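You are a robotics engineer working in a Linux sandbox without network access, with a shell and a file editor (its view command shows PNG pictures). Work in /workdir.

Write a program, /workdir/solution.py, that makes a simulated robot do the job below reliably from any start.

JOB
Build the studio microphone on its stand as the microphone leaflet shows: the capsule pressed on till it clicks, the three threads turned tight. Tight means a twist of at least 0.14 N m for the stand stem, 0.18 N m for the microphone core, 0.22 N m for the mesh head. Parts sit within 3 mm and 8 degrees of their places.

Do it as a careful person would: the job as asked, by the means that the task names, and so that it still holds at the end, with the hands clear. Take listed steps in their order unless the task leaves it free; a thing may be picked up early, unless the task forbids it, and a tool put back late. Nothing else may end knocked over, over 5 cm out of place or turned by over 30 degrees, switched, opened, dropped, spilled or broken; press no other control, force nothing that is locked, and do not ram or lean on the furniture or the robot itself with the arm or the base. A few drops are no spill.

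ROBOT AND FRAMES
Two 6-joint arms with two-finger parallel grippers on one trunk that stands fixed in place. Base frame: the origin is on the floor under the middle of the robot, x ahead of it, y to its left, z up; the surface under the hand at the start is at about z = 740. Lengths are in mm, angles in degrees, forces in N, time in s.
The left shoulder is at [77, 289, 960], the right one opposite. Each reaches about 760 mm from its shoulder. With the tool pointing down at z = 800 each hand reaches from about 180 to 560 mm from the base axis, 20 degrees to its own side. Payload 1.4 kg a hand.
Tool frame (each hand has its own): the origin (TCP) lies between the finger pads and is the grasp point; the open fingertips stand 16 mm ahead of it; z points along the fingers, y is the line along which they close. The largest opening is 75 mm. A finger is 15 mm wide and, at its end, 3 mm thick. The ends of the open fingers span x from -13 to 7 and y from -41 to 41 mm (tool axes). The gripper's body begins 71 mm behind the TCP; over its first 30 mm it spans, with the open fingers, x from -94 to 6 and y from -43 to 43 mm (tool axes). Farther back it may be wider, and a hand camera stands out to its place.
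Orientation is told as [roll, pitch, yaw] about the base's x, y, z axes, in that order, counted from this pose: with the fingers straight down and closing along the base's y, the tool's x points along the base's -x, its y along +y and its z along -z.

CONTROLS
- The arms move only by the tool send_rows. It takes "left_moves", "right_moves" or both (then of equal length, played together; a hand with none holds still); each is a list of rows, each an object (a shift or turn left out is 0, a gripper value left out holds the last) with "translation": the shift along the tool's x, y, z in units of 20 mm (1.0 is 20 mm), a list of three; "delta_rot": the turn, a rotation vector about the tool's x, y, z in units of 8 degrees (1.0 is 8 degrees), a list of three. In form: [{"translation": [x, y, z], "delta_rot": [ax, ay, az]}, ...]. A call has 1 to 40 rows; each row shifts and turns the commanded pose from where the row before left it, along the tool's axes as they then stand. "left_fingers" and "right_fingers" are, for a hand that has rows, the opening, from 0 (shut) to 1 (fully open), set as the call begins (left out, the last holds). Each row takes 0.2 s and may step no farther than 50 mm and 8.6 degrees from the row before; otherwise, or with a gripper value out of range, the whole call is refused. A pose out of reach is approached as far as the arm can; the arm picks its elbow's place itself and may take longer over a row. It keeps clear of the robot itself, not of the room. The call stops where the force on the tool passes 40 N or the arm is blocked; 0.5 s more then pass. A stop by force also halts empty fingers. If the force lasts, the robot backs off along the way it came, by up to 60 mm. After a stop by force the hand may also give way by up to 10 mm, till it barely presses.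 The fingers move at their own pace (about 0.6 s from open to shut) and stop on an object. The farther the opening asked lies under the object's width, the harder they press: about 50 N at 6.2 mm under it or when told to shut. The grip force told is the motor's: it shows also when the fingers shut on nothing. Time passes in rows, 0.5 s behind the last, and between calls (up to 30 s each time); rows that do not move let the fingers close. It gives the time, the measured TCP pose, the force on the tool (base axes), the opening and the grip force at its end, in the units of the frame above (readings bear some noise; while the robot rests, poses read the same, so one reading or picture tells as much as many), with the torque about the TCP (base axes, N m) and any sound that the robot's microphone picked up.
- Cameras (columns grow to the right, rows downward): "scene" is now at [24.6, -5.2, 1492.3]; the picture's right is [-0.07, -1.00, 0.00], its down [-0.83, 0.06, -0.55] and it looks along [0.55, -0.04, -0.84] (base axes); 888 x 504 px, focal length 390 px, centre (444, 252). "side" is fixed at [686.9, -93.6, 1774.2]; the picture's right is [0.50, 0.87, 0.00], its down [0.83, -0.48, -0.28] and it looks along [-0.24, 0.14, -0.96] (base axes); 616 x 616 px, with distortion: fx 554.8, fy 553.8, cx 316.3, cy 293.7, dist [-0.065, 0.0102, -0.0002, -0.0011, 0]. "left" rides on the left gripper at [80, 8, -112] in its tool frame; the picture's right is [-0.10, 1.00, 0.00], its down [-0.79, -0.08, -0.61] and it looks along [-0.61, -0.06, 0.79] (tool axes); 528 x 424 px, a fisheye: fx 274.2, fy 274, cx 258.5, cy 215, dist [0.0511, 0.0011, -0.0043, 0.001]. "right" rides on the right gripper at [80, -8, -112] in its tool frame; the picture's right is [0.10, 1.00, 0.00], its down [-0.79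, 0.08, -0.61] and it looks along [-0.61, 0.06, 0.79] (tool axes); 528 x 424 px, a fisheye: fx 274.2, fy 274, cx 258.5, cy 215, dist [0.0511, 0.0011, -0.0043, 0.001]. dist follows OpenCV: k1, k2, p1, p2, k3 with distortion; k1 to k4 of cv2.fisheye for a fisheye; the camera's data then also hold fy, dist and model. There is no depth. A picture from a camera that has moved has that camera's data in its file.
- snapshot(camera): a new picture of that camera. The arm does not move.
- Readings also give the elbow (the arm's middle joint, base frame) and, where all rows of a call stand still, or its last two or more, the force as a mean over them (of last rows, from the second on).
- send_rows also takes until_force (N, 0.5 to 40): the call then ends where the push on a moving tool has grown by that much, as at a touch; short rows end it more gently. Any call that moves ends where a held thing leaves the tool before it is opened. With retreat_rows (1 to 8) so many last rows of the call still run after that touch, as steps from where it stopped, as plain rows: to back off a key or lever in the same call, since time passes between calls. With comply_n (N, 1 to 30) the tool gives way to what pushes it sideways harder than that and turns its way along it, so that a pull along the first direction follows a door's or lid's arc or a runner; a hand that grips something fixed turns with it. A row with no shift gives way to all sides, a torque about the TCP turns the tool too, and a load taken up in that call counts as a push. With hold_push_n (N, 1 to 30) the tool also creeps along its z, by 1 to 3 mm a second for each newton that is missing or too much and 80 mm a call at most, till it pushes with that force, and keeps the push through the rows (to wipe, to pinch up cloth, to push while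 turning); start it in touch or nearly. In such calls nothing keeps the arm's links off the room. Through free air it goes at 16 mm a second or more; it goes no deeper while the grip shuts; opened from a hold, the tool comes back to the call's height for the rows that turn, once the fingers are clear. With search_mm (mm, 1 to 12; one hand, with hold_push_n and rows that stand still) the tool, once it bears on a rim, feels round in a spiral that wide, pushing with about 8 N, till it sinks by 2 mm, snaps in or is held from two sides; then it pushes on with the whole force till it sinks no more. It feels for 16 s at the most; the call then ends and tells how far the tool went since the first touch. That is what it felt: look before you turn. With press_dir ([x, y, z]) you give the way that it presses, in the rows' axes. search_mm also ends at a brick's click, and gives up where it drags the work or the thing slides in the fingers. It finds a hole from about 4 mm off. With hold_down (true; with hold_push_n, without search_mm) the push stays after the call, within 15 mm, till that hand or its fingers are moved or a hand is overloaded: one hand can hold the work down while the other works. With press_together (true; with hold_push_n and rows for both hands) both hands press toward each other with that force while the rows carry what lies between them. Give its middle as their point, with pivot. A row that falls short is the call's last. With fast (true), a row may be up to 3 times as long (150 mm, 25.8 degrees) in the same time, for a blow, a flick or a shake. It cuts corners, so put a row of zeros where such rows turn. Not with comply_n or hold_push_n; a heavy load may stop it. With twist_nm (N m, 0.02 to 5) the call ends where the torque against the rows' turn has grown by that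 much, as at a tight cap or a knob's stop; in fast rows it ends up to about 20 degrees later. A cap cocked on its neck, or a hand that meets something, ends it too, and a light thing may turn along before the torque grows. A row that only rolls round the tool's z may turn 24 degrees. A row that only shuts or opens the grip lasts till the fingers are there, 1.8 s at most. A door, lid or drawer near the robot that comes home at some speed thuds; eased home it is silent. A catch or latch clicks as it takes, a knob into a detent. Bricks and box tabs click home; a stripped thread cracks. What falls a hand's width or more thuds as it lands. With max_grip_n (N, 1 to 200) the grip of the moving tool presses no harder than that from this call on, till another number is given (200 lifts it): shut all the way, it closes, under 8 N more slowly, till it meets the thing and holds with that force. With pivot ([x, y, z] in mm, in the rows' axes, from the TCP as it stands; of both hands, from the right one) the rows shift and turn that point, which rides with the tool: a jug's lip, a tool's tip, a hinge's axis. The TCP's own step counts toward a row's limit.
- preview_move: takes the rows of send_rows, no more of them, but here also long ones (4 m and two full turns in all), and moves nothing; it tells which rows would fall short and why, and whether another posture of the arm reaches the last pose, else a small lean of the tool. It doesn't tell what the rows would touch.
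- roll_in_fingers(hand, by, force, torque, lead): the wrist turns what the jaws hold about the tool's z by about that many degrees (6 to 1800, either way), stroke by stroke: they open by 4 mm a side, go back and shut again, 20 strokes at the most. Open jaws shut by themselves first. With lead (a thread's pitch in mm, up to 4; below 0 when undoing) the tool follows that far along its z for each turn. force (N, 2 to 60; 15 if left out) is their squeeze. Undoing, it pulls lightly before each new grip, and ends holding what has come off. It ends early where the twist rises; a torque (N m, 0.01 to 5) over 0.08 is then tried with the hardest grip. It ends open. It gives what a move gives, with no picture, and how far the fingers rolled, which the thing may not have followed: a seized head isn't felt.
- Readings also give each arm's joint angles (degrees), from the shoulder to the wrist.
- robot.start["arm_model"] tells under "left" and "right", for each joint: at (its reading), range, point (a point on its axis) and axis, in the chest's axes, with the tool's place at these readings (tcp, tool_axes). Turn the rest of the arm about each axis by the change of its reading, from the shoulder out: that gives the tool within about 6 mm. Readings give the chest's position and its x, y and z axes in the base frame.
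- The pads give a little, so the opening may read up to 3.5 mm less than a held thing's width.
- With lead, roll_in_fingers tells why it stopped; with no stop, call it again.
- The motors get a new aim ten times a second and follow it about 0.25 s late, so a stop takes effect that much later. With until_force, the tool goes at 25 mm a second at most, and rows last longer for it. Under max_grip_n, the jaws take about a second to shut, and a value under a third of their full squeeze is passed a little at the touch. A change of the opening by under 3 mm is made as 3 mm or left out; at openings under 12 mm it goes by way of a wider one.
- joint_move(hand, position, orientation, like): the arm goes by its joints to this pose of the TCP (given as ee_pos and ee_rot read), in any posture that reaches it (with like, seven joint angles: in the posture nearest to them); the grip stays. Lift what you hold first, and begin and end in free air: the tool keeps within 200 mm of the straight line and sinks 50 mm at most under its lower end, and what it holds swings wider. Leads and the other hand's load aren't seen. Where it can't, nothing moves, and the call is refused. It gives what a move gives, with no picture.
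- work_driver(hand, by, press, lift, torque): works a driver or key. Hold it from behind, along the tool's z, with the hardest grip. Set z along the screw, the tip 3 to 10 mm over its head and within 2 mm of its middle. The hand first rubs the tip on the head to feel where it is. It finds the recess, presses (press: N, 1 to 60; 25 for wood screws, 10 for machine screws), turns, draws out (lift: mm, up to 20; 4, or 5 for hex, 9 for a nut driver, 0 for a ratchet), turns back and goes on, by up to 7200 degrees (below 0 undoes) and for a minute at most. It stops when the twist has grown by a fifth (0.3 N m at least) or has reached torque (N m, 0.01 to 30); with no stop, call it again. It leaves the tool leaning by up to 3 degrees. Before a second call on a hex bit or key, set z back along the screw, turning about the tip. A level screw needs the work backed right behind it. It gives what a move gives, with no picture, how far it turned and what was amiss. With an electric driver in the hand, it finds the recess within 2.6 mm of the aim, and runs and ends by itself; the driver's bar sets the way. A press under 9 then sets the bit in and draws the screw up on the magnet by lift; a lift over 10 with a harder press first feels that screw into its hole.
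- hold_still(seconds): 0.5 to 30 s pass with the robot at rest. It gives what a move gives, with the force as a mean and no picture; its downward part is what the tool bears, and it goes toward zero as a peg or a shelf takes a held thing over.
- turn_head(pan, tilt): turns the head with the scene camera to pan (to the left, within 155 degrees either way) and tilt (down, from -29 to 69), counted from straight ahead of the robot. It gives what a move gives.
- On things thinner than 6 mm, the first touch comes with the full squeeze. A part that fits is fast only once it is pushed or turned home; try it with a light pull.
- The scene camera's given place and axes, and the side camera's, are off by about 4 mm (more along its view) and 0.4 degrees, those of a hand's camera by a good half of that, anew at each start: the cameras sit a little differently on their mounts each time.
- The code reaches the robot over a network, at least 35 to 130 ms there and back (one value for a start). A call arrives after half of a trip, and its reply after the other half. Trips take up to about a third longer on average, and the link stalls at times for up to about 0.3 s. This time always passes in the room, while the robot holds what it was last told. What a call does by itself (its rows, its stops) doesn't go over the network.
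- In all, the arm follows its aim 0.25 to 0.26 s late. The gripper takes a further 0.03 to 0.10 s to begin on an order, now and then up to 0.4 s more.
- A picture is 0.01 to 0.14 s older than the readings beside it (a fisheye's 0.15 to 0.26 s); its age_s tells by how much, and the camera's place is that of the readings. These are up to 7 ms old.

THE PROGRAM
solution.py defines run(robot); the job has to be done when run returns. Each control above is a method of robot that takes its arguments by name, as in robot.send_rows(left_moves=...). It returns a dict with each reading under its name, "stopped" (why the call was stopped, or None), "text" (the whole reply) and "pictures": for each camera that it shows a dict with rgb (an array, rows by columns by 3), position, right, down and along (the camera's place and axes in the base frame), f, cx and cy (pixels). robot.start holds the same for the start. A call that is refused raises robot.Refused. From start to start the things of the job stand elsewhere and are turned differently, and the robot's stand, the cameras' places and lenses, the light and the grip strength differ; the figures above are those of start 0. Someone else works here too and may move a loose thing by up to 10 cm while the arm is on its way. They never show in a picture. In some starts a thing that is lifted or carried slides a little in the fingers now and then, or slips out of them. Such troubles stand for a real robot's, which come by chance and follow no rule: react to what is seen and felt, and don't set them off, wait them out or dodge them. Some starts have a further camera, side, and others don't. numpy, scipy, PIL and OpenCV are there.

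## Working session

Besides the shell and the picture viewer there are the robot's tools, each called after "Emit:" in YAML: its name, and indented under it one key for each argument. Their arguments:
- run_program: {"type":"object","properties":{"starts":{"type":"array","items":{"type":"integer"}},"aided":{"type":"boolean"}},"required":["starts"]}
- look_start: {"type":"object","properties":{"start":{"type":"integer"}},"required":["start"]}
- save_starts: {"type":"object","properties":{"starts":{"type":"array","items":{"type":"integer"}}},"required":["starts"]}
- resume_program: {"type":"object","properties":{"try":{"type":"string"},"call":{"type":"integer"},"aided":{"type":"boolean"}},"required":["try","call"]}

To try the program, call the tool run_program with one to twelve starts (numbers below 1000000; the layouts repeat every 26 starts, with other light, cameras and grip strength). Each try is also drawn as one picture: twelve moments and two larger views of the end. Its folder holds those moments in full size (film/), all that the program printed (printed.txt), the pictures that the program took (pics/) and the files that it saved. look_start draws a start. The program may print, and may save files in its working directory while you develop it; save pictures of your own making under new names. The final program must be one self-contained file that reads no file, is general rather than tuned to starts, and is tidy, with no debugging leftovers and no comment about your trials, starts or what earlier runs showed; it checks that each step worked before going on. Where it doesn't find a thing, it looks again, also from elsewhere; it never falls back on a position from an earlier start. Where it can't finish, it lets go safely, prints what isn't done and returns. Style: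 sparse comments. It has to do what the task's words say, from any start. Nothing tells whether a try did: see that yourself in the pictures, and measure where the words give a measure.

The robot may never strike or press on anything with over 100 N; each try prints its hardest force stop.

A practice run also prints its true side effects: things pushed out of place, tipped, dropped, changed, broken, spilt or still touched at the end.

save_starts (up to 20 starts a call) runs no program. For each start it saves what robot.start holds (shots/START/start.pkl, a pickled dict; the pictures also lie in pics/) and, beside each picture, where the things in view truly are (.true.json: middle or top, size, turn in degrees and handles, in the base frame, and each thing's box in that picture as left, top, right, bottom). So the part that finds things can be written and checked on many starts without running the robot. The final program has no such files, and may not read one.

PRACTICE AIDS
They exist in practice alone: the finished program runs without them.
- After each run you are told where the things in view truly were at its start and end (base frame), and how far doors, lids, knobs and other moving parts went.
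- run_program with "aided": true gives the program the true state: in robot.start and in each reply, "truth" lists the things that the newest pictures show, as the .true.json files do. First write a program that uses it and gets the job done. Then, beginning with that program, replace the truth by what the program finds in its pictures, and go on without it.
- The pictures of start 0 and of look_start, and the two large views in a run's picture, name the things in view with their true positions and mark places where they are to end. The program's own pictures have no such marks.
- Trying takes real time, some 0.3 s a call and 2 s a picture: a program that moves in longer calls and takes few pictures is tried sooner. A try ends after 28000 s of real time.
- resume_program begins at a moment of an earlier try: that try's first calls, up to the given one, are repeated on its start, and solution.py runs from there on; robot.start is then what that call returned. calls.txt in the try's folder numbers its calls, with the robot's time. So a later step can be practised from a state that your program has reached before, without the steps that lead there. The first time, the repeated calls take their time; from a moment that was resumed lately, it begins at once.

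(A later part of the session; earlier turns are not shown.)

```bash
cd /workdir; cat src/40_arm.py
```

```text
# ---------------------------------------------------------------- arms

STIFFNESS = np.radians([80, 80, 80, 10, 10, 10])
FRICTION = np.array([0.13, 0.28, 0.16, 0.16, 0.15, 0.17])
LEVERS = np.array([8.0, 8, 7, 4, 3, 2])
FINGER_RIDGE = np.array([[5.8, 3.5, 12], [5.8, 4.2, 7.5], [5.8, 5.3, 0.7], [5.8, 7.7, -12.2], [5.8, 9.5, -17.4],
                         [5.8, 13.7, -27], [5.8, 17.2, -35.8], [5.8, 21.9, -47]])
FINGER_BACK = np.array([[-3, 0.3, 15.2], [-8.1, 0.3, 13.2], [-13.5, 0.3, 7.3], [-21.7, 0.45, -1.6], [-28.7, 0.9, -11],
                        [-36.3, 1.4, -19.9]])
NO_LOAD = np.zeros((0, 3))
CAMERA_PLACE = np.array([79.5, 7.8, -111.9])
CAMERA_AXES = np.array([[-0.0976, -0.7872, -0.609], [0.9952, -0.0771, -0.0598], [0.0001, -0.6119, 0.791]])


def finger_outline(opening):
    edges = []
    for sign in (1, -1):
        for line, outward in ((FINGER_RIDGE, sign * Y), (FINGER_BACK, Z - 3 * sign * Y)):
            points, tangents = polyline((line + [0, opening / 2, 0]) * [1, sign, 1], 3)
            edges.append((points, tangents, np.tile(unit(outward), (len(points), 1)), np.zeros(len(points), bool)))
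    return joined(edges)


class Calibration:
    """How the hand and its camera truly lie for given readings, as a Kalman filter fed by pictures."""

    OFFSET, ROOT, SAG, MOUNT, LOCAL = slice(0, 6), slice(6, 9), slice(9, 13), slice(13, 19), slice(19, 25)
    SPREAD = np.r_[1, 1, 1, 1.8, 1.8, 2, 7, 7, 5, 0.05, 0.1, 0.3, 0.3, 2.2, 2.2, 2.2, 0.3, 0.3, 0.3,
                   1.0, 1.0, 1.3, 0.25, 0.25, 0.3]
    PLAY = 0.12

    def __init__(self, chain, side):
        self.chain = chain
        self.x = np.zeros(len(self.SPREAD))
        self.x[self.SAG] = 0.02, 0.1, 0.1, 0
        self.P = np.diag(self.SPREAD ** 2)
        self.slack = 0.0
        mirror = np.array([1, 1 if side == "left" else -1, 1])
        axes = mirror[:, None] * CAMERA_AXES * [mirror[1], 1, 1]
        self.nominal_mount = pose(Rotation.from_matrix(axes).as_matrix(), CAMERA_PLACE * mirror)

    def _bend(self, q, x):
        bend = x[..., self.OFFSET].copy() + 0 * q
        bend[..., 0] -= self.slack
        bend[..., 1:5] += x[..., self.SAG] * self.chain.gravity(q)
        return bend

    def tool(self, q, x=None):
        x = self.x if x is None else x
        return nudge(shift(x[..., self.ROOT]) @ self.chain.tool(q + self._bend(q, x)), x[..., self.LOCAL])

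    def joints(self, T):
        """The readings at which the tool truly has the poses T."""
        true = self.chain.joints(shift(-self.x[self.ROOT]) @ nudge(T, -self.x[self.LOCAL]))
        return true - self._bend(np.nan_to_num(true) - self.x[self.OFFSET], self.x)

    def mount(self, x=None):
        return nudge(self.nominal_mount, (self.x if x is None else x)[..., self.MOUNT])

    def moved(self, change):
        self.slack = np.clip(self.slack + change[0], -self.PLAY, self.PLAY)
        keep = np.ones(len(self.x))
        keep[self.LOCAL] = np.exp(-norm(change) / 40 - 0.02)
        self.x *= keep
        self.P = self.P * np.outer(keep, keep) + np.diag((1 - keep ** 2) * self.SPREAD ** 2)

    def _learn(self, view, camera, locate, least, loose=()):
        view.T = camera(self.x)
        J = step_between(view.T, camera(self.x + 0.01 * np.eye(len(self.x)))).T / 0.01
        before = np.diag(np.r_[np.zeros(6), loose] ** 2)
        before[:6, :6] = J @ self.P @ J.T
        step, after, matched, is_loose = locate(before)
        good = matched.sum() >= least and step @ np.linalg.solve(before, step) < 40
        if good:
            gain = self.P @ J.T @ np.linalg.inv(before[:6, :6])
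            self.x = self.x + gain @ step[:6]
            self.P = self.P - gain @ (before - after)[:6, :6] @ gain.T
        view.T = camera(self.x)
        return (step[6:], np.sqrt(np.trace(after[6:, 6:])), (matched & is_loose).sum()) if good else None

    def learn_mount(self, view, opening):
        return self._learn(view, self.mount, lambda spread: view.locate(
            lambda: finger_outline(opening), -view.bright, -np.inf, spread), 45)

    def learn_place(self, view, q, board, base, doubt):
        """Learns from the board's edges. Gives the base's shift, the doubt left and its edges matched, or None."""
        return self._learn(view, lambda x: self.tool(q, x) @ self.mount(x),
                           lambda spread: locate_on_board(view, board, base, spread), 30, [doubt, doubt])


class Arm:
    """One arm with its hand. Poses handed in and out are true ones; the calibration stands between."""

    def __init__(self, robot, side):
        self.robot, self.side = robot, side
        self.chain = Chain(robot.start, side)
        self.model = Calibration(self.chain, side)
        self.q, self.drag, self.load = None, np.zeros(6), NO_LOAD
        self.read(robot.start)
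        self.command = self.q.copy()

    def read(self, reply):
        side = self.side
        R = Rotation.from_euler("xyz", reply[side + "_ee_rot"], degrees=True).as_matrix() @ TOOL_DOWN
        q = self.chain.joints(pose(R, reply[side + "_ee_pos"]))
        if self.q is not None:
            self.model.moved(q - self.q)
        self.q, self.reply = q, reply
        self.opening = reply[side + "_gripper_width"]
        self.force = np.array(reply[side + "_wrist_force"])
        self.torque = np.array(reply[side + "_moment"])

    @property
    def pose(self):
        return self.model.tool(self.q)

    def run(self, commands, opening=None, **options):
        """Plays joint commands, one a row. False where the robot cut them short."""
        commands = np.array(commands)
        if np.isnan(commands).any():
            raise Trouble("a pose is out of reach")
        if opening is not None:
            options[self.side + "_fingers"] = float(np.clip(opening / 75, 0, 1))
        for first in range(0, len(commands), 40):
            chunk = np.vstack([self.command, commands[first:first + 40]])
            poses = self.chain.tool(chunk)
            steps = inverse(poses[:-1]) @ poses[1:]
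            rows = [{"translation": (D[:3, 3] / 20).tolist(), "delta_rot": (turn_vector(D[:3, :3]) / 8).tolist()}
                    for D in steps]
            self.read(self.robot.send_rows(**{self.side + "_moves": rows}, **options))
            self.command = chunk[-1]
            for change in np.diff(chunk, axis=0):
                self.drag = np.clip(self.drag + change, -FRICTION, FRICTION)
            if self.reply["stopped"] or any(key.startswith(self.side + " hand out of reach") for key in self.reply):
                self.command = self.q.copy()
                return False
        return True

    def go_by_joints(self, position):
        """Goes to a place in free air, tool down; the robot's command is then known exactly."""
        self.read(self.robot.joint_move(hand=self.side, position=position, orientation=[0, 0, 0]))
        self.command = self.chain.joints(pose(TOOL_DOWN, position))

    def follow(self, waypoints, speed=1.0, **options):
        """Moves through joint waypoints, easing in and out and lingering at corners."""
        q = np.vstack([self.command, waypoints])
        if np.isnan(q).any():
            raise Trouble("a pose is out of reach")
        q = np.vstack([np.linspace(a, b, int(np.abs(b - a).max()) + 2) for a, b in zip(q, q[1:])])
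        poses = self.chain.tool(q)
        steps = step_between(poses[:-1], poses[1:])
        cost = np.max([norm(steps[:, :3]) / 38, norm(steps[:, 3:]) / 7.5, np.abs(np.diff(q, axis=0)).max(1) / 9], 0)
        if len(q) > 3:
            ways = unit(np.diff(q, axis=0) * LEVERS)
            cost[1:-1] += (cost[1:-1] < 1e-9) * (1 - dot(ways[:-2], ways[2:])) * speed * (norm(q[-1] - q[0]) > 5)
        time = np.r_[0, np.cumsum(cost / speed + 1e-9)]
        n = int(np.ceil(time[-1] + min(2, 2 * time[-1])))
        pace = np.minimum(1, np.minimum(np.arange(1, n + 1), np.arange(n, 0, -1)) / 2.9)
        at = np.cumsum(pace) / pace.sum() * time[-1]
        rows = np.array([np.interp(at, time, joint) for joint in q.T]).T
        return self.run(np.vstack([rows, rows[-1], rows[-1]]), **options)

    def line(self, target, speed=1.0, **options):
        return self.follow(self.model.joints(straight(self.pose, target)), speed, **options)

    def advance(self, change, speed=0.5):
        """Moves the joints by these angles from where they are, past their friction."""
        return self.follow([self.command + change + np.sign(change) * FRICTION - (change != 0) * self.drag], speed)

    def settle(self, target, within=0.6, rounds=5, tip=np.eye(4)):
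        """Trims the command till the readings show the tip at its target; the wrist takes the finest steps."""
        for _ in range(rounds):
            miss = step_between(self.pose @ tip, target @ tip)
            if norm(miss[:2]) < within and abs(miss[2]) < 0.5 + within and norm(miss[3:]) < 1:
                break
            change = self.model.joints(target) - self.q
            J = step_between(self.pose @ tip, self.model.tool(self.q + 0.01 * np.eye(6)[3:]) @ tip).T / 0.01
            weights = np.array([1, 1, 0.3, 0.3, 0.3, 0.3])
            fine = np.linalg.lstsq(J * weights[:, None], miss * weights, rcond=None)[0]
            left = miss - J @ fine
            if norm(left[:2]) < within / 2 and abs(left[2]) < 0.4 + within and norm(left[3:]) < 0.9:
                change = np.r_[0, 0, 0, fine]
            self.advance(np.where(np.abs(change) * LEVERS > within / 4, change, 0))

    def lean(self, q, force, torque=(0, 0, 0)):
        """The lead of the command with which the tool exerts this force (N) and torque (N m)."""
        return self.chain.jacobian(q).T @ np.r_[np.degrees(force) / 1000, torque] / STIFFNESS

    def effort(self):
        """The likeliest force and torque that the tool exerts, from how far the joints trail their command."""
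        A = self.chain.jacobian(self.q).T * np.r_[np.degrees([1e-3] * 3), 1, 1, 1]
        usual, noise = np.diag([3, 3, 5, 0.12, 0.12, 0.6]) ** 2, np.diag(0.2 * STIFFNESS) ** 2
        trail = self.command - self.q - self.drag
        return usual @ A.T @ np.linalg.solve(A @ usual @ A.T + noise, STIFFNESS * trail)

    def fingers(self, opening, **options):
        rows = 1 + int(abs(opening - self.opening) / 15)
        return self.run([self.command] * rows, opening, **options)

    def grip(self, force):
        return self.run([self.command] * 6, 0, max_grip_n=force)

    def snapshot(self):
        view = View(self.robot.snapshot(camera=self.side)["pictures"][self.side])
        view.T = self.pose @ self.model.mount()
        return view

    def gap(self, q, solids, opening=None, load=None):
        """Clearance of the forearm, the hand and its load at the joint angles q (n, 6)."""
        balls = np.vstack([hand_balls(self.opening if opening is None else opening),
                           np.pad(self.load if load is None else load, [(0, 0), (0, 1)])])
        shoulder, elbow, fourth, centre, _ = self.chain.links(q)
        T, motor = self.model.tool(q), self.chain.motor(q)
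        links = np.stack([fourth, (2 * fourth + elbow) / 3, (centre + 2 * motor) / 3, motor], 1)
        upper = shoulder[:, None] + np.linspace(-0.2, 1, 7)[:, None] * (elbow - shoulder)[:, None]
        own = norm(upper - carry(T, [CAMERA_PLACE * [1, 0, 1]])).min(1) - 88
        return np.min([clearance(carry(T, balls[:, :3]), balls[:, 3], solids),
                       clearance(links, np.array([55.0, 55, 44, 44]), solids), np.where(own < 0, own, np.inf)], 0)

    def solids(self):
        """The arm as it stands, for the other one to keep clear of."""
        shoulder, elbow, fourth, centre, _ = self.chain.links(self.q)
        T, half = self.pose, self.opening / 2
        return [rod(shoulder, elbow, 15, 45), rod(elbow, fourth, 20, 45), rod(fourth, centre, 10, 45),
                rod(centre, self.chain.motor(self.q), 5, 45),
                box(T, [-94, -48, -200], [8, 48, -56], 10), box(T, [8, -20, -140], [105, 20, -95], 10),
                box(T, [-65, -half - 22, -56], [7, half + 22, -20], 10),
                box(T, [-32, -half - 8, -20], [7, half + 8, 16], 10)]

    def _raised(self, q):
        """Postures that lift the hand from q, drawing it back or tipping it up where the arm is too short."""
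        T, found = self.model.tool(q), []
        back, tip = grid(np.arange(0, 161, 20.0), np.arange(0, 41, 5.0))
        order = np.argsort(back + 3 * tip)
        steps = np.c_[-np.outer(back, heading(q[0])), -np.outer(tip, heading(q[0] + 90))][order]
        for up, drawn in ((25, 0), (50, 0), (90, 0), (150, 20), (220, 60), (40, 50), (120, 130), (260, 160)):
            options = self.model.joints(nudge(T, steps + np.r_[up * Z - drawn * heading(q[0]), 0, 0, 0]))
            found += list(options[self.chain.room(options) > 2][:1])
        return found

    def route(self, goal, solids):
        """Joint waypoints that lead to goal clear of the solids: the shortest way through a few drawn postures."""
        ends = np.array([self.q, goal])
        tight = self.gap(ends, solids)

        def free(q, margin):
            away = norm((q[:, None] - ends) * LEVERS)
            return self.gap(q, solids) > np.minimum(margin, (tight - 0.7 + away / 6).min(1))

        draw = np.random.default_rng(0)
        seeds = np.array(self._raised(self.q) + self._raised(goal) + list(ends))
        share = draw.random((500, 1))
        drawn = share * draw.choice(seeds, 500) + (1 - share) * draw.choice(seeds, 500)
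        drawn += draw.normal(size=(500, 6)) * [4, 12, 10, 14, 10, 10] - [0, 8, 0, 8, 0, 0]
        drawn = drawn[self.chain.room(drawn) > 3]
        for margin in (28, 15, 5):
            nodes = np.vstack([ends, seeds[:-2][free(seeds[:-2], margin)], drawn[free(drawn, margin + 8)][:70]])
            lengths, sound = norm((nodes[:, None] - nodes) * LEVERS) + 30, set()
            for _ in range(250):
                before = dijkstra(lengths, indices=1, return_predecessors=True)[1]
                if before[0] < 0:
                    break
                path = [0]
                while path[-1] != 1:
                    path.append(before[path[-1]])
                for a, b in set(zip(path, path[1:])) - sound:
                    if free(np.linspace(nodes[a], nodes[b], int(lengths[a, b] / 5)), margin).all():
                        sound.add((a, b))
                    else:
                        lengths[a, b] = lengths[b, a] = np.inf
                if sound.issuperset(zip(path, path[1:])):
                    return nodes[path[1:]]
        raise Trouble("the %s hand has no free way" % self.side)

    def way_out(self, T, height, solids, opening=None):
        """Joint waypoints, from T on, that raise the hand within the plane of its pads as far as it can go."""
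        closing, best = T[:3, 1], np.zeros((0, 6))
        up, home = (unit(way - dot(way, closing) * closing) for way in (Z, unit((self.chain.root - T[:3, 3]) * [1, 1, 0])))
        back = unit(-T[:3, 2] + dot(T[:3, 2], up) * up)
        share = np.linspace(0, 1, int(height / 3) + 2)[:, None]
        for tip, aside in itertools.product((0, 8, -8, 18, -18), (0 * up, 0.3 * home, 0.5 * back, 0.7 * home, 1.2 * back)):
            q = self.model.joints(nudge(T, share * np.r_[height * (up + aside), tip * closing]))
            q = q[np.minimum.accumulate(self.chain.room(q)) > 0.5]
            gaps = self.gap(q, solids, opening)
            q = q[np.minimum.accumulate(gaps) > np.minimum(gaps[:1], 6) - 1]
            best = q if len(q) > len(best) else best
            if len(best) == len(share):
                break
        if not len(best):
            raise Trouble("a pose is out of reach")
        return best

    def travel(self, goal, solids, speed=1.0, **options):
        if not self.follow(self.route(goal, solids), speed, **options):
            raise Trouble("the %s hand was stopped on its way" % self.side)

    def vantage(self, point, distance, solids, screens, shun=None, rise=52):
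        """Joint angles for a look at point past the screens, and its cost; across the sight from shun, if given."""
        side, up, low, far = grid(np.arange(0, 360, 15.0), np.arange(5, 81, 10.0), np.array([-10.0, 2, 14, 26]),
                                  np.array([1, 1.25, 1.6, 2.1]))
        sight = aim(side, 90 - up)[..., 2]
        R = aim(side, 90 - up + low - 37.7)
        q = self.model.joints(pose(R, point - (distance * far)[:, None] * sight - R @ self.model.mount()[:3, 3]))
        cost = norm(q - self.q) / 150 + np.abs(up - rise) / 25 + np.abs(low - 12) / 25 + 2.5 * np.log(far)
        cost += np.maximum(0, 1 - self.chain.room(q) / 15)
        if shun is not None:
            cost += 4 * np.cos(np.radians(side - bearing(point - shun))) ** 2
        keep = np.flatnonzero(self.chain.room(q) > 4)
        keep = keep[self.gap(q[keep], solids) > 18]
        if not len(keep):
            return None, np.inf
        rays = point - (np.linspace(0.12, 1, 36) * distance * far[keep, None])[..., None] * sight[keep, None]
        free = clearance(rays, np.zeros(36), [screen._replace(pad=0) for screen in screens])
        cost = cost[keep] + np.clip(14 - free, 0, 20) / 3
        return q[keep[cost.argmin()]], cost.min()
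```

```bash
cd /workdir; cat src/50_grasp.py src/60_bench.py; cat dev.py xs.py; cat build.py data.py mont.py
```

```text
# ---------------------------------------------------------------- choosing grips

# H is the part's pose in the tool's frame, lean its tilt there, cost what the grip's weakness costs.
Grip = namedtuple("Grip", "H lean width cost")
Move = namedtuple("Move", "arm grip spin target")
MARGIN = 6.5
REGRIP_COST = 1.5


def grips_of(part):
    """Grips across the part's walls; the part leans in the plane of the pads."""
    grips = []
    for band, lean in itertools.product(part.bands, np.arange(-130, 131, 10.0)):
        R = about(Y, 180 + lean)
        inward, up = -R[:, 0], R[:, 2]
        wall = np.arange(band.low + 0.5, band.high)
        corner = np.array([PAD_FRONT if lean >= 0 else -8, 0, 16])
        hand, fingers = hand_balls(2 * band.radius + 2 * MARGIN), hand_balls(2 * band.radius + 2.5)
        found = []
        for low, offset in itertools.product(np.arange(band.low - 14, band.high, 2.0), np.arange(-12, 13, 2.0)):
            H = pose(R @ about(Z, band.spin), corner + offset * inward - low * up)
            line = H[:3, 3] + wall[:, None] * up + np.outer([-2, 0, 2], inward)[:, None]
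            touch = ((line[..., 0] > -9) & (line[..., 0] < 6.5) & (line[..., 2] > -12) & (line[..., 2] < 15.5)).sum(1).min()
            lever = abs(low + 8 - part.height / 2) * min(part.radius, 22) / 2000
            found.append((low, offset, H, 3 * max(0, 1 - touch / 18) ** 2 + lever if touch >= 4 else np.inf))
        for _, group in itertools.groupby(found, lambda grip: (grip[0] + 4) // max(2, min(part.height // 7, 12))):
            _, _, H, cost = min(group, key=lambda grip: grip[3] + 0.02 * abs(grip[1]))
            if (np.isfinite(cost) and clearance(hand[None, :, :3], hand[:, 3], part.solids(H))[0] > 2
                    and clearance(fingers[None, :, :3], fingers[:, 3], part.solids(H))[0] > 1):
                grips.append(Grip(H, lean, 2 * band.radius, cost))
    return grips


def squared(H, grip):
    """The pose H in the tool's frame, once the pads have closed on the part as in grip."""
    lean = np.degrees(np.arctan2(-H[0, 2], -H[2, 2]))
    return grip._replace(H=pose(about(Y, lean - grip.lean) @ grip.H[:3, :3], H[:3, 3] * [1, 0, 1]), lean=lean)


def tool_for(T, spin, H):
    return T @ pose(about(Z, spin)) @ inverse(H)


def tool_like(part, T, H, old):
    """The tool pose that has the part at T in the grip H and closes most nearly as old does."""
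    spin = bearing(old[:3, 1] @ T[:3, :3]) - bearing(Y @ H[:3, :3])
    return tool_for(T, spin if len(part.spins) > 2 else 180 * round(spin / 180), H)


def lifted(T, height):
    """Tool poses raised within the plane of the pads."""
    closing = T[..., :3, 1]
    return shift(np.asarray(height)[..., None] * unit(Z - closing[..., 2:] * closing)) @ T


def posture_cost(arm, T, solids, floors, opening, rise):
    """How awkward it is to have the tool at the poses T (n, 4, 4) and to rise from there."""
    cost = np.full(len(T), np.inf)
    balls = hand_balls(opening)
    at = np.flatnonzero((T[:, 2, :3] @ balls[:, :3].T - balls[:, 3]).min(1) + T[:, 2, 3] > TABLE_Z)
    at = at[arm.chain.room(arm.chain.joints(T[at])) > -5]
    q = arm.model.joints(T[at])
    room = np.minimum(arm.chain.room(q), arm.chain.room(arm.model.joints(lifted(T[at], rise))))
    at, q, room = at[room > 2], q[room > 2], room[room > 2]
    low = clearance(carry(T[at], balls[:, :3]), balls[:, 3], floors)
    at, q, room, low = (values[low > 0.6] for values in (at, q, room, low))
    gap = arm.gap(q, solids, opening, NO_LOAD)
    cost[at] = np.where(gap > 0.5, 2 * np.maximum(0, 1 - room / 15) ** 2 + 2 * np.maximum(0, 1 - gap / 12) ** 2
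                        + 0.7 * np.maximum(0, 1 - low / 4) + 2 * T[at, 2, 1] ** 2
                        + (q[:, 4] / 110) ** 2 + (q[:, 5] / 200) ** 2, np.inf)
    return cost


def reach_costs(arm, part, poses, grips, solids, board, rise=30):
    """The cost for each pose of the part, each grip and each spin about the part's axis."""
    costs = np.empty((len(poses), len(grips), len(part.spins)))
    widths = np.array([grip.width for grip in grips])
    for width in np.unique(widths):
        H = np.array([grip.H for grip in grips if grip.width == width])
        T = poses[:, None, None] @ tool_for(pose(), part.spins, H[:, None])
        costs[:, widths == width] = posture_cost(arm, T.reshape(-1, 4, 4), solids, floors(board), width + 2 * MARGIN,
                                                 rise).reshape(T.shape[:3])
    return costs


def strokes(costs, limit=3.5):
    """For each spin, through how many degrees the hand can turn clockwise from there."""
    free, left = costs < limit, np.zeros(costs.shape)
    for _ in range(costs.shape[-1]):
        left = np.where(free & np.roll(free, 1, -1), np.roll(left, 1, -1) + 360 / costs.shape[-1], 0)
    return left


def resting_places(part, board, solids, arms):
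    """Poses, upright and lying, at free spots of the board within easy reach."""
    size = np.hypot(part.radius, part.height / 2)
    x, y = grid(*[np.arange(size + 8 - half, half - size - 7, 10.0) for half in BOARD_HALF])
    spots = carry(board, np.c_[x, y, 0 * x + 12])
    free = clearance(spots[:, None], np.zeros(1), solids, size + 45) - size
    cost = np.min([np.abs(norm(spots[:, :2] - arm.chain.root[:2]) - 330) for arm in arms], 0) / 4 - free
    cost[free < 12] = np.inf
    poses = []
    while np.isfinite(cost.min()) and len(poses) < 8:
        spot = spots[cost.argmin()]
        cost[norm(spots - spot) < 75] = np.inf
        axes = np.vstack([Z, heading(np.arange(0, 360, 45.0))]) if part.height > 15 else Z[None]
        poses.append(part.rest(part.around(spot, axes), board))
    return np.vstack(poses) if poses else np.zeros((0, 4, 4))


def plan_move(part, grips, arms, finish, board, solids, shunned=()):
    """The next move of the part: straight to its place (target None), or to a resting place for a better grip.

    finish gives, for each arm and grip, the cost of putting the part in its place.
    """
    weak = np.array([grip.cost for grip in grips])
    start = np.array([reach_costs(arm, part, part.pose[None], grips, solids, board)[0] for arm in arms])
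    spins = part.spins[start.argmin(-1)]
    tried = [[sum(move.arm is arm and abs(move.grip.lean - grip.lean) < 15 for move in shunned) for grip in grips]
             for arm in arms]
    start = start.min(-1) + weak + tried
    total, targets = (start + finish)[None], [None]
    if total.min() > 2 * REGRIP_COST:
        places = resting_places(part, board, solids, arms)
        there = np.stack([reach_costs(arm, part, places, grips, solids, board).min(-1) for arm in arms], 1)
        left = (there + weak + finish).min((1, 2)) + REGRIP_COST
        for _ in range(2):
            onward = np.minimum(finish, (there + left[:, None, None]).min(0, initial=np.inf))
            left = (there + weak + onward).min((1, 2)) + REGRIP_COST
        total, targets = np.vstack([total, start + there + left[:, None, None]]), targets + list(places)
    if not np.isfinite(total.min()):
        raise Trouble("no grip on the %s leads to its place" % part.name)
    target, arm, grip = np.unravel_index(total.argmin(), total.shape)
    return Move(arms[arm], grips[grip], spins[arm, grip], targets[target]), total.min()


# ---------------------------------------------------------------- the bench

PARK = {"left": [280, 450, 1000], "right": [280, -450, 1000]}


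class Bench:
    """The two arms and what is known of the things before them."""

    def __init__(self, robot):
        self.robot = robot
        self.arms = [Arm(robot, side) for side in PARK]
        self.base, *self.parts = make_parts()
        self.board, self.shield = None, None
        self.base_doubt = 1.5

    def other(self, arm):
        return self.arms[arm is self.arms[0]]

    def solids(self, *without):
        """Everything on the table but the given parts."""
        found = furniture(self.board) + [box(self.base.pose, [-65, -14, 0], [-39, 14, 28], 0)]
        found += [box(self.shield, [-3, -8, 0], [3, 8, 130], 3), Solid(self.shield @ pose(about(Y, 90), [0, 0, 163]), (38, 5), 4)]
        for part in [self.base] + self.parts:
            if part.pose is not None and part not in without:
                found += part.solids(0)
        return found

    def obstacles(self, arm, *without):
        return floors(self.board) + self.solids(*without) + self.other(arm).solids()

    def look(self, arm):
        """A picture from the hand, which also trims the arm's calibration and the base's place."""
        view = arm.snapshot()
        if arm.opening > 20 and not len(arm.load):
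            arm.model.learn_mount(view, arm.opening)
        view.T = arm.pose @ arm.model.mount()
        for piece in hand_pieces(arm.opening):
            view.shade(view.covered, carry(arm.pose, piece), 2)
        found = arm.model.learn_place(view, arm.q, self.board, self.base.pose[:3, 3], self.base_doubt)
        view.placed = found is not None
        if view.placed and found[2] > 15:
            self.base.pose = shift([*found[0], 0]) @ self.base.pose
            self.base_doubt = max(0.5, found[1])
        return view

    def park(self, arm):
        goal = arm.chain.joints(pose(TOOL_DOWN, PARK[arm.side]))
        if np.abs(arm.q - goal).max() > 3:
            arm.travel(goal, self.obstacles(arm))
            arm.go_by_joints(PARK[arm.side])

    def hover(self, arm, T, height, opening=None):
        """Travels to where the way in to the tool pose T begins."""
        solids = self.obstacles(arm)
        if opening is not None and abs(opening - arm.opening) > 3:
            arm.fingers(opening)
        arm.travel(arm.way_out(T, height, solids)[-1], solids)

    def rise(self, arm, height=45):
        arm.follow(arm.way_out(arm.pose, height, self.obstacles(arm)), 0.5)

    def descend(self, arm, T, height=45):
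        """Goes the way in to the tool pose T, with a halt to trim the aim."""
        way = arm.way_out(T, height, self.obstacles(arm))[::-1]
        if len(way) > 5:
            arm.follow(way[:-3], 0.6)
            arm.settle(arm.model.tool(way[-4]), 1.0, 2)
        arm.follow(way[-3:] + arm.command - arm.q, 0.4)
        arm.settle(T, 0.8, 3)

    def close_on(self, arm, part, T, width):
        """Goes in to the tool pose T and grips the part. Gives the part's pose in the tool's frame."""
        self.descend(arm, T)
        H = inverse(arm.pose) @ part.pose
        arm.grip(part.squeeze)
        if not -4.5 < arm.opening - width < 2.5:
            raise Trouble("the grip on the %s failed" % part.name)
        return axis_pose(H[:3, 3] * [1, 0, 1], H[:3, 2] * [1, 0, 1])
import sys,pickle
sys.path.insert(0,'/workdir')
from mic import *
np.set_printoptions(precision=1,suppress=True,linewidth=200)
def truth(r):
    t=r.get('truth') or []
    if isinstance(t,dict): t=t['things']
    return {x['name']:x for x in t}
def tshow(r,*names):
    t=truth(r)
    return ' '.join('%s %s y%s t%s'%(n,x['centre'],x['yaw'],x['tilt']) for k,x in t.items() for n in names if n in k)
class Spy:
    def __init__(s,robot): s.r=robot; s.start=robot.start; s.Refused=robot.Refused; s.last={}; s.n=0; s.tr=dict(truth(robot.start))
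    def __getattr__(s,n):
        f=getattr(s.r,n)
        def g(**k):
            o=f(**k)
            s.n+=1
            if n=='snapshot': s.last=o; s.tr.update(truth(o))
            return o
        return g
NAMES={'stand base':'microphone stand base','stand stem':'stand stem','rubber damper':'rubber damper','microphone core':'microphone core','sleeve':'microphone sleeve','trim ring':'trim ring','capsule':'microphone capsule','mesh head':'mesh head'}
def begin(robot):
    robot.joint_move(hand='right',position=PARK['right'],orientation=[0,0,0])
    r=robot.joint_move(hand='left',position=PARK['left'],orientation=[0,0,0])
    r=robot.turn_head(pan=0,tilt=58)
    pic=robot.snapshot(camera='scene')['pictures']['scene']
    board=find_board(View(pic))
    arms={}
    for h in('left','right'):
        a=Arm(robot,h); a.read(r); a.command=a.chain.joints(pose(TOOL_DOWN,PARK[h])); arms[h]=a
    return board,arms,pic
SEAT={'stand stem':22,'rubber damper':64,'microphone core':74,'sleeve':92,'trim ring':140,'capsule':156,'mesh head':149}
def truth_pose(part,t,sign=1,board=None):
    ax=about(Z,t['yaw']+90*sign)@about(Y,t['tilt'])@Z
    if board is not None and 5<t['tilt']<55:
        d=np.array(t['centre'][:2])-board[:2,3]; k=(BOARD_HALF-np.abs(d)).argmin()
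        ax=np.sin(np.radians(t['tilt']))*np.eye(3)[k]*np.sign(d[k])+np.cos(np.radians(t['tilt']))*Z
    return part.around(np.array(t['centre'],float),ax)

def checkpoint(b,name,**extra):
    r=b.robot; b.robot=None
    for a in b.arms: a.robot=None
    pickle.dump((b,r.n,extra),open(name+'.pkl','wb')); print('CHECKPOINT',name,'call',r.n)
    b.robot=r
    for a in b.arms: a.robot=r
def restore(robot,f,keep=False):
    b,n,extra=pickle.load(open('/workdir/runs/'+f+'.pkl','rb')); r=Spy(robot); r.n=n; b.robot=r
    for old,new in zip([b.base]+b.parts,make_parts()):
        for k in new.__dict__:
            if k not in('pose','fitted'): old.__dict__[k]=new.__dict__[k]
    for a in b.arms:
        a.robot=r; a.read(robot.start)
        if np.abs(a.q-a.chain.joints(pose(TOOL_DOWN,PARK[a.side]))).max()<4: a.go_by_joints(PARK[a.side])
        elif not keep: a.command=a.q.copy()
    return b,extra
def tbench(robot):
    robot=Spy(robot); b=Bench(robot)
    for a in b.arms[::-1]:
        r=robot.joint_move(hand=a.side,position=PARK[a.side],orientation=[0,0,0]); a.read(r); a.command=a.chain.joints(pose(TOOL_DOWN,PARK[a.side]))
    robot.turn_head(pan=0,tilt=58); robot.snapshot(camera='scene'); tr=robot.tr
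    b.board=shift(np.round(np.array(tr['pop shield']['centre'])+[-72,240,0],-1)*[1,1,0]+[0,0,752])
    b.base.pose=b.board@shift([10,0,0]); b.shield=b.board@shift([72,-240,0])
    for p in b.parts: p.pose=truth_pose(p,tr[NAMES[p.name]],1,b.board)
    return b
def tlocate(b,p,v):
    t=b.robot.tr[NAMES[p.name]]; C=[truth_pose(p,t,sg,b.board) for sg in (1,-1)]
    if t['tilt']>55:
        if not getattr(p,'known',0):
            weigh_looks(v,b.board,[])
            F=[fit_resting([v],p,c,b.board,b.solids(p),1.5) for c in C]; p.pose=max(F,key=lambda f:f.score).pose; p.known=1
        C=[max(C,key=lambda c:c[:3,2]@p.pose[:3,2])]
    p.pose=C[0]
    print('  locate',p.name,t['centre'],'axis',p.pose[:3,2].round(2).tolist())
def tpick(b,p,finish):
    grips=grips_of(p); b.robot.tr.setdefault(NAMES[p.name],dict(centre=p.middle(),yaw=0,tilt=0))
    a=min(b.arms,key=lambda a:norm(a.chain.root-p.middle()))
    b.park(b.other(a))
    q=a.vantage(p.middle(),220,b.obstacles(a),b.solids(p))[0]
    if q is not None:
        a.travel(q,b.obstacles(a),opening=60); tlocate(b,p,b.look(a))
    m,c=plan_move(p,grips,b.arms,finish(grips),b.board,b.solids(p)); a=m.arm
    print('  plan',p.name,a.side,'lean %.0f'%lean_of(m.grip.H),m.grip.H[:3,3],'w',m.grip.width,'cost %.1f'%c,None if m.target is None else m.target[:3,2:].T)
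    b.park(b.other(a))
    T=tool_for(p.pose,m.spin,m.grip.H)
    b.hover(a,T,45,opening=m.grip.width+2*MARGIN); tlocate(b,p,b.look(a))
    T=tool_like(p.pose,m.grip.H,T)
    H=b.close_on(a,p,T,m.grip.width); print('  gripped',a.opening,a.reply[a.side+'_gripper_force'],'miss',step_between(T,a.pose))
    a.load=np.c_[carry(H,p.balls()[:,:3]),p.balls()[:,3]]; p.pose=None
    b.rise(a,40)
    return m,H
def lean_of(H): return np.degrees(np.arctan2(-H[0,2],-H[2,2]))
from dev import *
LOG=[]
_run=Arm.run
def run_(self,commands,opening=None,**o):
    c0,q0=self.command.copy(),self.q.copy(); ok=_run(self,commands,opening,**o)
    LOG.append((self.side,c0,np.array(commands),q0,self.q.copy(),len(self.load),getattr(self,'touch',False)))
    x=[(k,v) for k,v in self.reply.items() if 'sound' in k or 'hear' in k or (k=='stopped' and v) or 'reach' in k]
    if x: print('   !!',x)
    return ok
Arm.run=run_
_gbj=Arm.go_by_joints
def gbj(self,p):
    l=self.command-self.q
    if np.abs(l).max()>.7: print('   LEAD at park',self.side,l)
    _gbj(self,p)
Arm.go_by_joints=gbj
def calib(b):
    for a in b.arms:
        for y,d in((np.sign(a.chain.root[1])*170,400),(0,300)):
            a.travel(a.vantage(b.board[:3,3]+[0,y,0],d,b.obstacles(a),b.solids(b.base))[0],b.obstacles(a)); b.look(a)
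        b.park(a)
def fetch(b,p,goal,entry,stroke=False):
    def cost(a,grips):
        c=reach_costs(a,goal[None],grips,b.solids(p),floors(b.board),entry+6)[0]
        return c+(1.5*np.maximum(0,1-strokes(c)/120) if stroke else 0)
    def finish(grips):
        return np.array([cost(a,grips).min(-1) for a in b.arms])+np.array([3*(not 0<=lean_of(g.H)<65) for g in grips])
    while 1:
        m,H=tpick(b,p,finish); a=m.arm; g=Grip(H,m.grip.width,0)
        if m.target is None: return a,g,tool_for(goal,SPINS[cost(a,[g])[0].argmin()],H)
        T=tool_for(m.target,SPINS[reach_costs(a,m.target[None],[g],b.solids(p),floors(b.board))[0,0].argmin()],H)
        b.hover(a,T,40); b.look(a); b.descend(a,lifted(T,-.5),40)
        a.fingers(g.width+12); a.load=np.zeros((0,4)); p.pose=m.target; b.rise(a,45)
def helper(b,a,point):
    o=b.other(a); q,c=o.vantage(point,170,b.obstacles(o),b.solids(b.base,*[p for p in b.parts if p.fitted])+a.solids(),a.pose[:3,3]+rotate(a.pose,CAMERA_PLACE),25)
    o.travel(q,b.obstacles(o),opening=70); b.look(o); return o
def show(b,a,p,H,tag,pic=False):
    P=a.pose@H; s='%s bottom %s tilt %s Mz %.2f w %.1f'%(tag,P[:3,3]-b.base.pose[:3,3],np.degrees(P[:2,2]),a.effort()[5],a.opening)
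    if pic:
        b.robot.snapshot(camera=b.other(a).side); t=b.robot.tr[NAMES[p.name]]; s+=' TRUE %s y%s t%s'%(np.array(t['centre'])-b.base.pose[:3,3]-[0,0,p.height/2],t['yaw'],t['tilt'])
    print(s)
def push(a,T,F,speed=.3):
    q=a.model.joints(T); a.follow([q+a.lean(q,[0,0,-F])],speed)
def arrive(b,a,p,g,T,entry):
    b.hover(a,lifted(T,entry+5),20); b.look(a); a.line(lifted(T,entry+5),.5); a.settle(lifted(T,entry+5),1,2)
    helper(b,a,(T@g.H)[:3,3]+[0,0,entry]); b.look(a); a.settle(lifted(T,entry+4),.5,4); show(b,a,p,g.H,'hover',True)
def lower(b,a,p,g,T,entry,end):
    a.touch=True
    for h in list(np.arange(entry-4,end,-8))+[end]:
        a.line(lifted(T,h),.3); show(b,a,p,g.H,'  h%d'%h)
    z=(a.pose@g.H)[2,3]-(T@g.H)[2,3]
    push(a,lifted(T,z-1),4); show(b,a,p,g.H,'  4N',True)
def letgo(b,a,p,g,goal):
    a.follow([a.q],.3); a.fingers(g.width+12); a.touch=False; a.load=np.zeros((0,4)); p.pose=goal; p.fitted=True; b.rise(a,50); show(b,a,p,g.H,'released',True)
def screw(b,a,p,g,goal,F,n=14,target=.35):
    H=g.H; P=goal@shift([0,0,4]); now=bearing((a.pose@H)[:3,0]); total=0
    c=reach_costs(a,P[None],[g],b.solids(p)+b.other(a).solids(),floors(b.board),0)[0,0]; L=strokes(c); k=L.argmax(); end=SPINS[k]-L[k]; print('stroke',L[k])
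    for i in range(n):
        a.grip(F); a.touch=True; span=(now-end+20)%360-20; z=(a.pose@H)[2,3]-goal[2,3]
        Q=a.model.joints(tool_for(goal@shift([0,0,z-.5]),now-np.linspace(0,span,30),H))
        a.follow([q+a.lean(q,[0,0,-3]) for q in Q],.8); total+=span; show(b,a,p,H,'  turned %d'%total,True); M=-a.effort()[5]
        a.follow([Q[-1]]); a.fingers(g.width+12); a.touch=False
        if M>target: break
        a.follow(a.model.joints(tool_for(P,end+np.arange(0,L[k]+1,5),H))); now=SPINS[k]; a.settle(tool_for(P,now,H),1,1)
    a.load=np.zeros((0,4)); p.pose=goal; p.fitted=True; b.rise(a,50)
def savelog(): pickle.dump(LOG,open('moves.pkl','wb'))

def best_stroke(b,p,P):
    gs=[g for g in grips_of(p) if -5<lean_of(g.H)<55 and g.cost<1.5]
    C=np.array([reach_costs(a,P[None],gs,b.solids(p),floors(b.board),0)[0] for a in b.arms]); L=strokes(C)
    cost=300/(L+1)+np.array([g.cost+abs(lean_of(g.H)-10)/25 for g in gs])[:,None]
    i,j,k=np.unravel_index(cost.argmin(),cost.shape)
    print('  stroke',b.arms[i].side,'lean %.0f'%lean_of(gs[j].H),gs[j].H[:3,3],gs[j].width,L[i,j,k])
    return b.arms[i],gs[j],SPINS[k]-np.arange(5,L[i,j,k]-4,5)
def screw2(b,p,goal,F,n,stop=.38):
    P=goal@shift([0,0,2]); p.pose=P; a,g,sp=best_stroke(b,p,P); b.park(b.other(a)); T=tool_for(P,sp,g.H); total=0
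    mid=T[len(T)//2]; b.hover(a,mid,60,opening=g.width+12); b.look(a); b.descend(a,mid,60); a.follow(a.model.joints(T[:len(T)//2][::-1]))
    for i in range(n):
        a.settle(T[0],1,1); a.grip(F); Q=a.model.joints(T); k=0; M=0; Ms=[]
        while k<len(Q)-1 and M<stop:
            j=min(len(Q)-1,k+(3 if M<.2 else 1))
            if not a.run([q+a.lean(q,[0,0,-3]) for q in Q[k+1:j+1]]): raise Trouble('stopped')
            M=-a.effort(np.clip((Q[j]-Q[j-1])/.3,-1,1))[5]; total+=5*(j-k); k=j; Ms.append(round(M*100))
        b.robot.snapshot(camera=a.side); t=b.robot.tr[NAMES[p.name]]
        print('  turned',total,'w',a.opening,Ms,'z',t['centre'][2]-752-p.height/2,'yaw',t['yaw'],'base',b.robot.tr[NAMES['stand base']]['yaw'],'told',a.torque,'off',(a.pose@g.H)[:3,3]-P[:3,3])
        a.run([a.q]*3,g.width+12)
        if i==n-1 or M>stop: break
        a.follow(Q[:k][::-1])
    p.pose=goal; p.fitted=True; b.rise(a,60)
def slide(b,k,seat,entry,F=4,**extra):
    p=b.parts[k]; goal=b.base.pose@shift([0,0,seat]); a,g,T=fetch(b,p,goal,entry); arrive(b,a,p,g,T,entry); lower(b,a,p,g,T,entry,2)
    return p,goal,a,g,T
import glob,sys
s=''.join(open(f).read() for f in sorted(glob.glob('/workdir/src/*.py')))
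open('/workdir/mic.py','w').write(s)
if len(sys.argv)>1: open('/workdir/solution.py','w').write(s)
from dev import *
import glob
def load():
    out=[]
    for f in sorted(glob.glob('/workdir/runs/01[23]_start*/log.pkl')):
        d=pickle.load(open(f,'rb')); d['s']=int(f.split('start')[1].split('/')[0]); out.append(d)
    return out
def view(l):
    v=View(l['pic']); v.T=l['T'].copy(); return v
def crop(v,c,mm,size=300,draw=None):
    """virtual pinhole looking at c, up = world z"""
    z=unit(c-v.eye); x=unit(np.cross(z,Z)); y=np.cross(z,x)
    g=(np.arange(size)-size/2+.5)*mm/size
    P=c+g[None,:,None]*x+g[:,None,None]*y
    uv=v.pixels(P).astype(np.float32)
    im=cv2.remap(v.rgb,uv,None,cv2.INTER_CUBIC).clip(0,255)
    im=(255*(im/255)**.8)[...,::-1].astype(np.uint8).copy()
    def px(p):
        d=p-v.eye; p=v.eye+d*(norm(c-v.eye)/dot(d,z))[...,None]
        return np.stack([dot(p-c,x),dot(p-c,y)],-1)*size/mm+size/2-.5
    return im,px
def sheet(ims,out,cols):
    ims=list(ims)
    while len(ims)%cols: ims.append(np.zeros_like(ims[0]))
    cv2.imwrite(out,np.vstack([np.hstack(ims[i:i+cols]) for i in range(0,len(ims),cols)]))
import cv2,numpy as np,glob,sys,os
def mont(files,out,cols=3,sc=1.2,flip=True,crop=None):
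    ims=[]
    for f in files:
        im=cv2.imread(f)
        if flip and ('left' in f or 'right' in f): im=im[::-1,::-1]
        if crop: im=im[crop[1]:crop[3],crop[0]:crop[2]]
        im=cv2.resize(im,None,fx=sc,fy=sc,interpolation=cv2.INTER_CUBIC)
        cv2.putText(im,os.path.basename(f)[:-4],(4,14),0,.5,(0,255,255),1); ims.append(im)
    h=max(i.shape[0] for i in ims); w=max(i.shape[1] for i in ims)
    ims=[np.pad(i,((0,h-i.shape[0]),(0,w-i.shape[1]),(0,0))) for i in ims]
    while len(ims)%cols: ims.append(np.zeros_like(ims[0]))
    cv2.imwrite(out,np.vstack([np.hstack(ims[i:i+cols]) for i in range(0,len(ims),cols)]))
def zoom(items,out,cols=3,size=600,gain=1.0):
    ims=[]
    for f,(x,y,w) in items:
        im=cv2.imread(f)
        if 'left' in f or 'right' in f: im=im[::-1,::-1]
        im=cv2.getRectSubPix(np.ascontiguousarray(im),(w,w),(x,y))
        im=cv2.resize(im,(size,size),interpolation=cv2.INTER_CUBIC)
        im=(255*(im/255.)**(1/gain)).astype(np.uint8)
        cv2.putText(im,os.path.basename(f)[:-4],(4,14),0,.5,(0,255,255),1); ims.append(im)
    while len(ims)%cols: ims.append(np.zeros_like(ims[0]))
    cv2.imwrite(out,np.vstack([np.hstack(ims[i:i+cols]) for i in range(0,len(ims),cols)]))
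```

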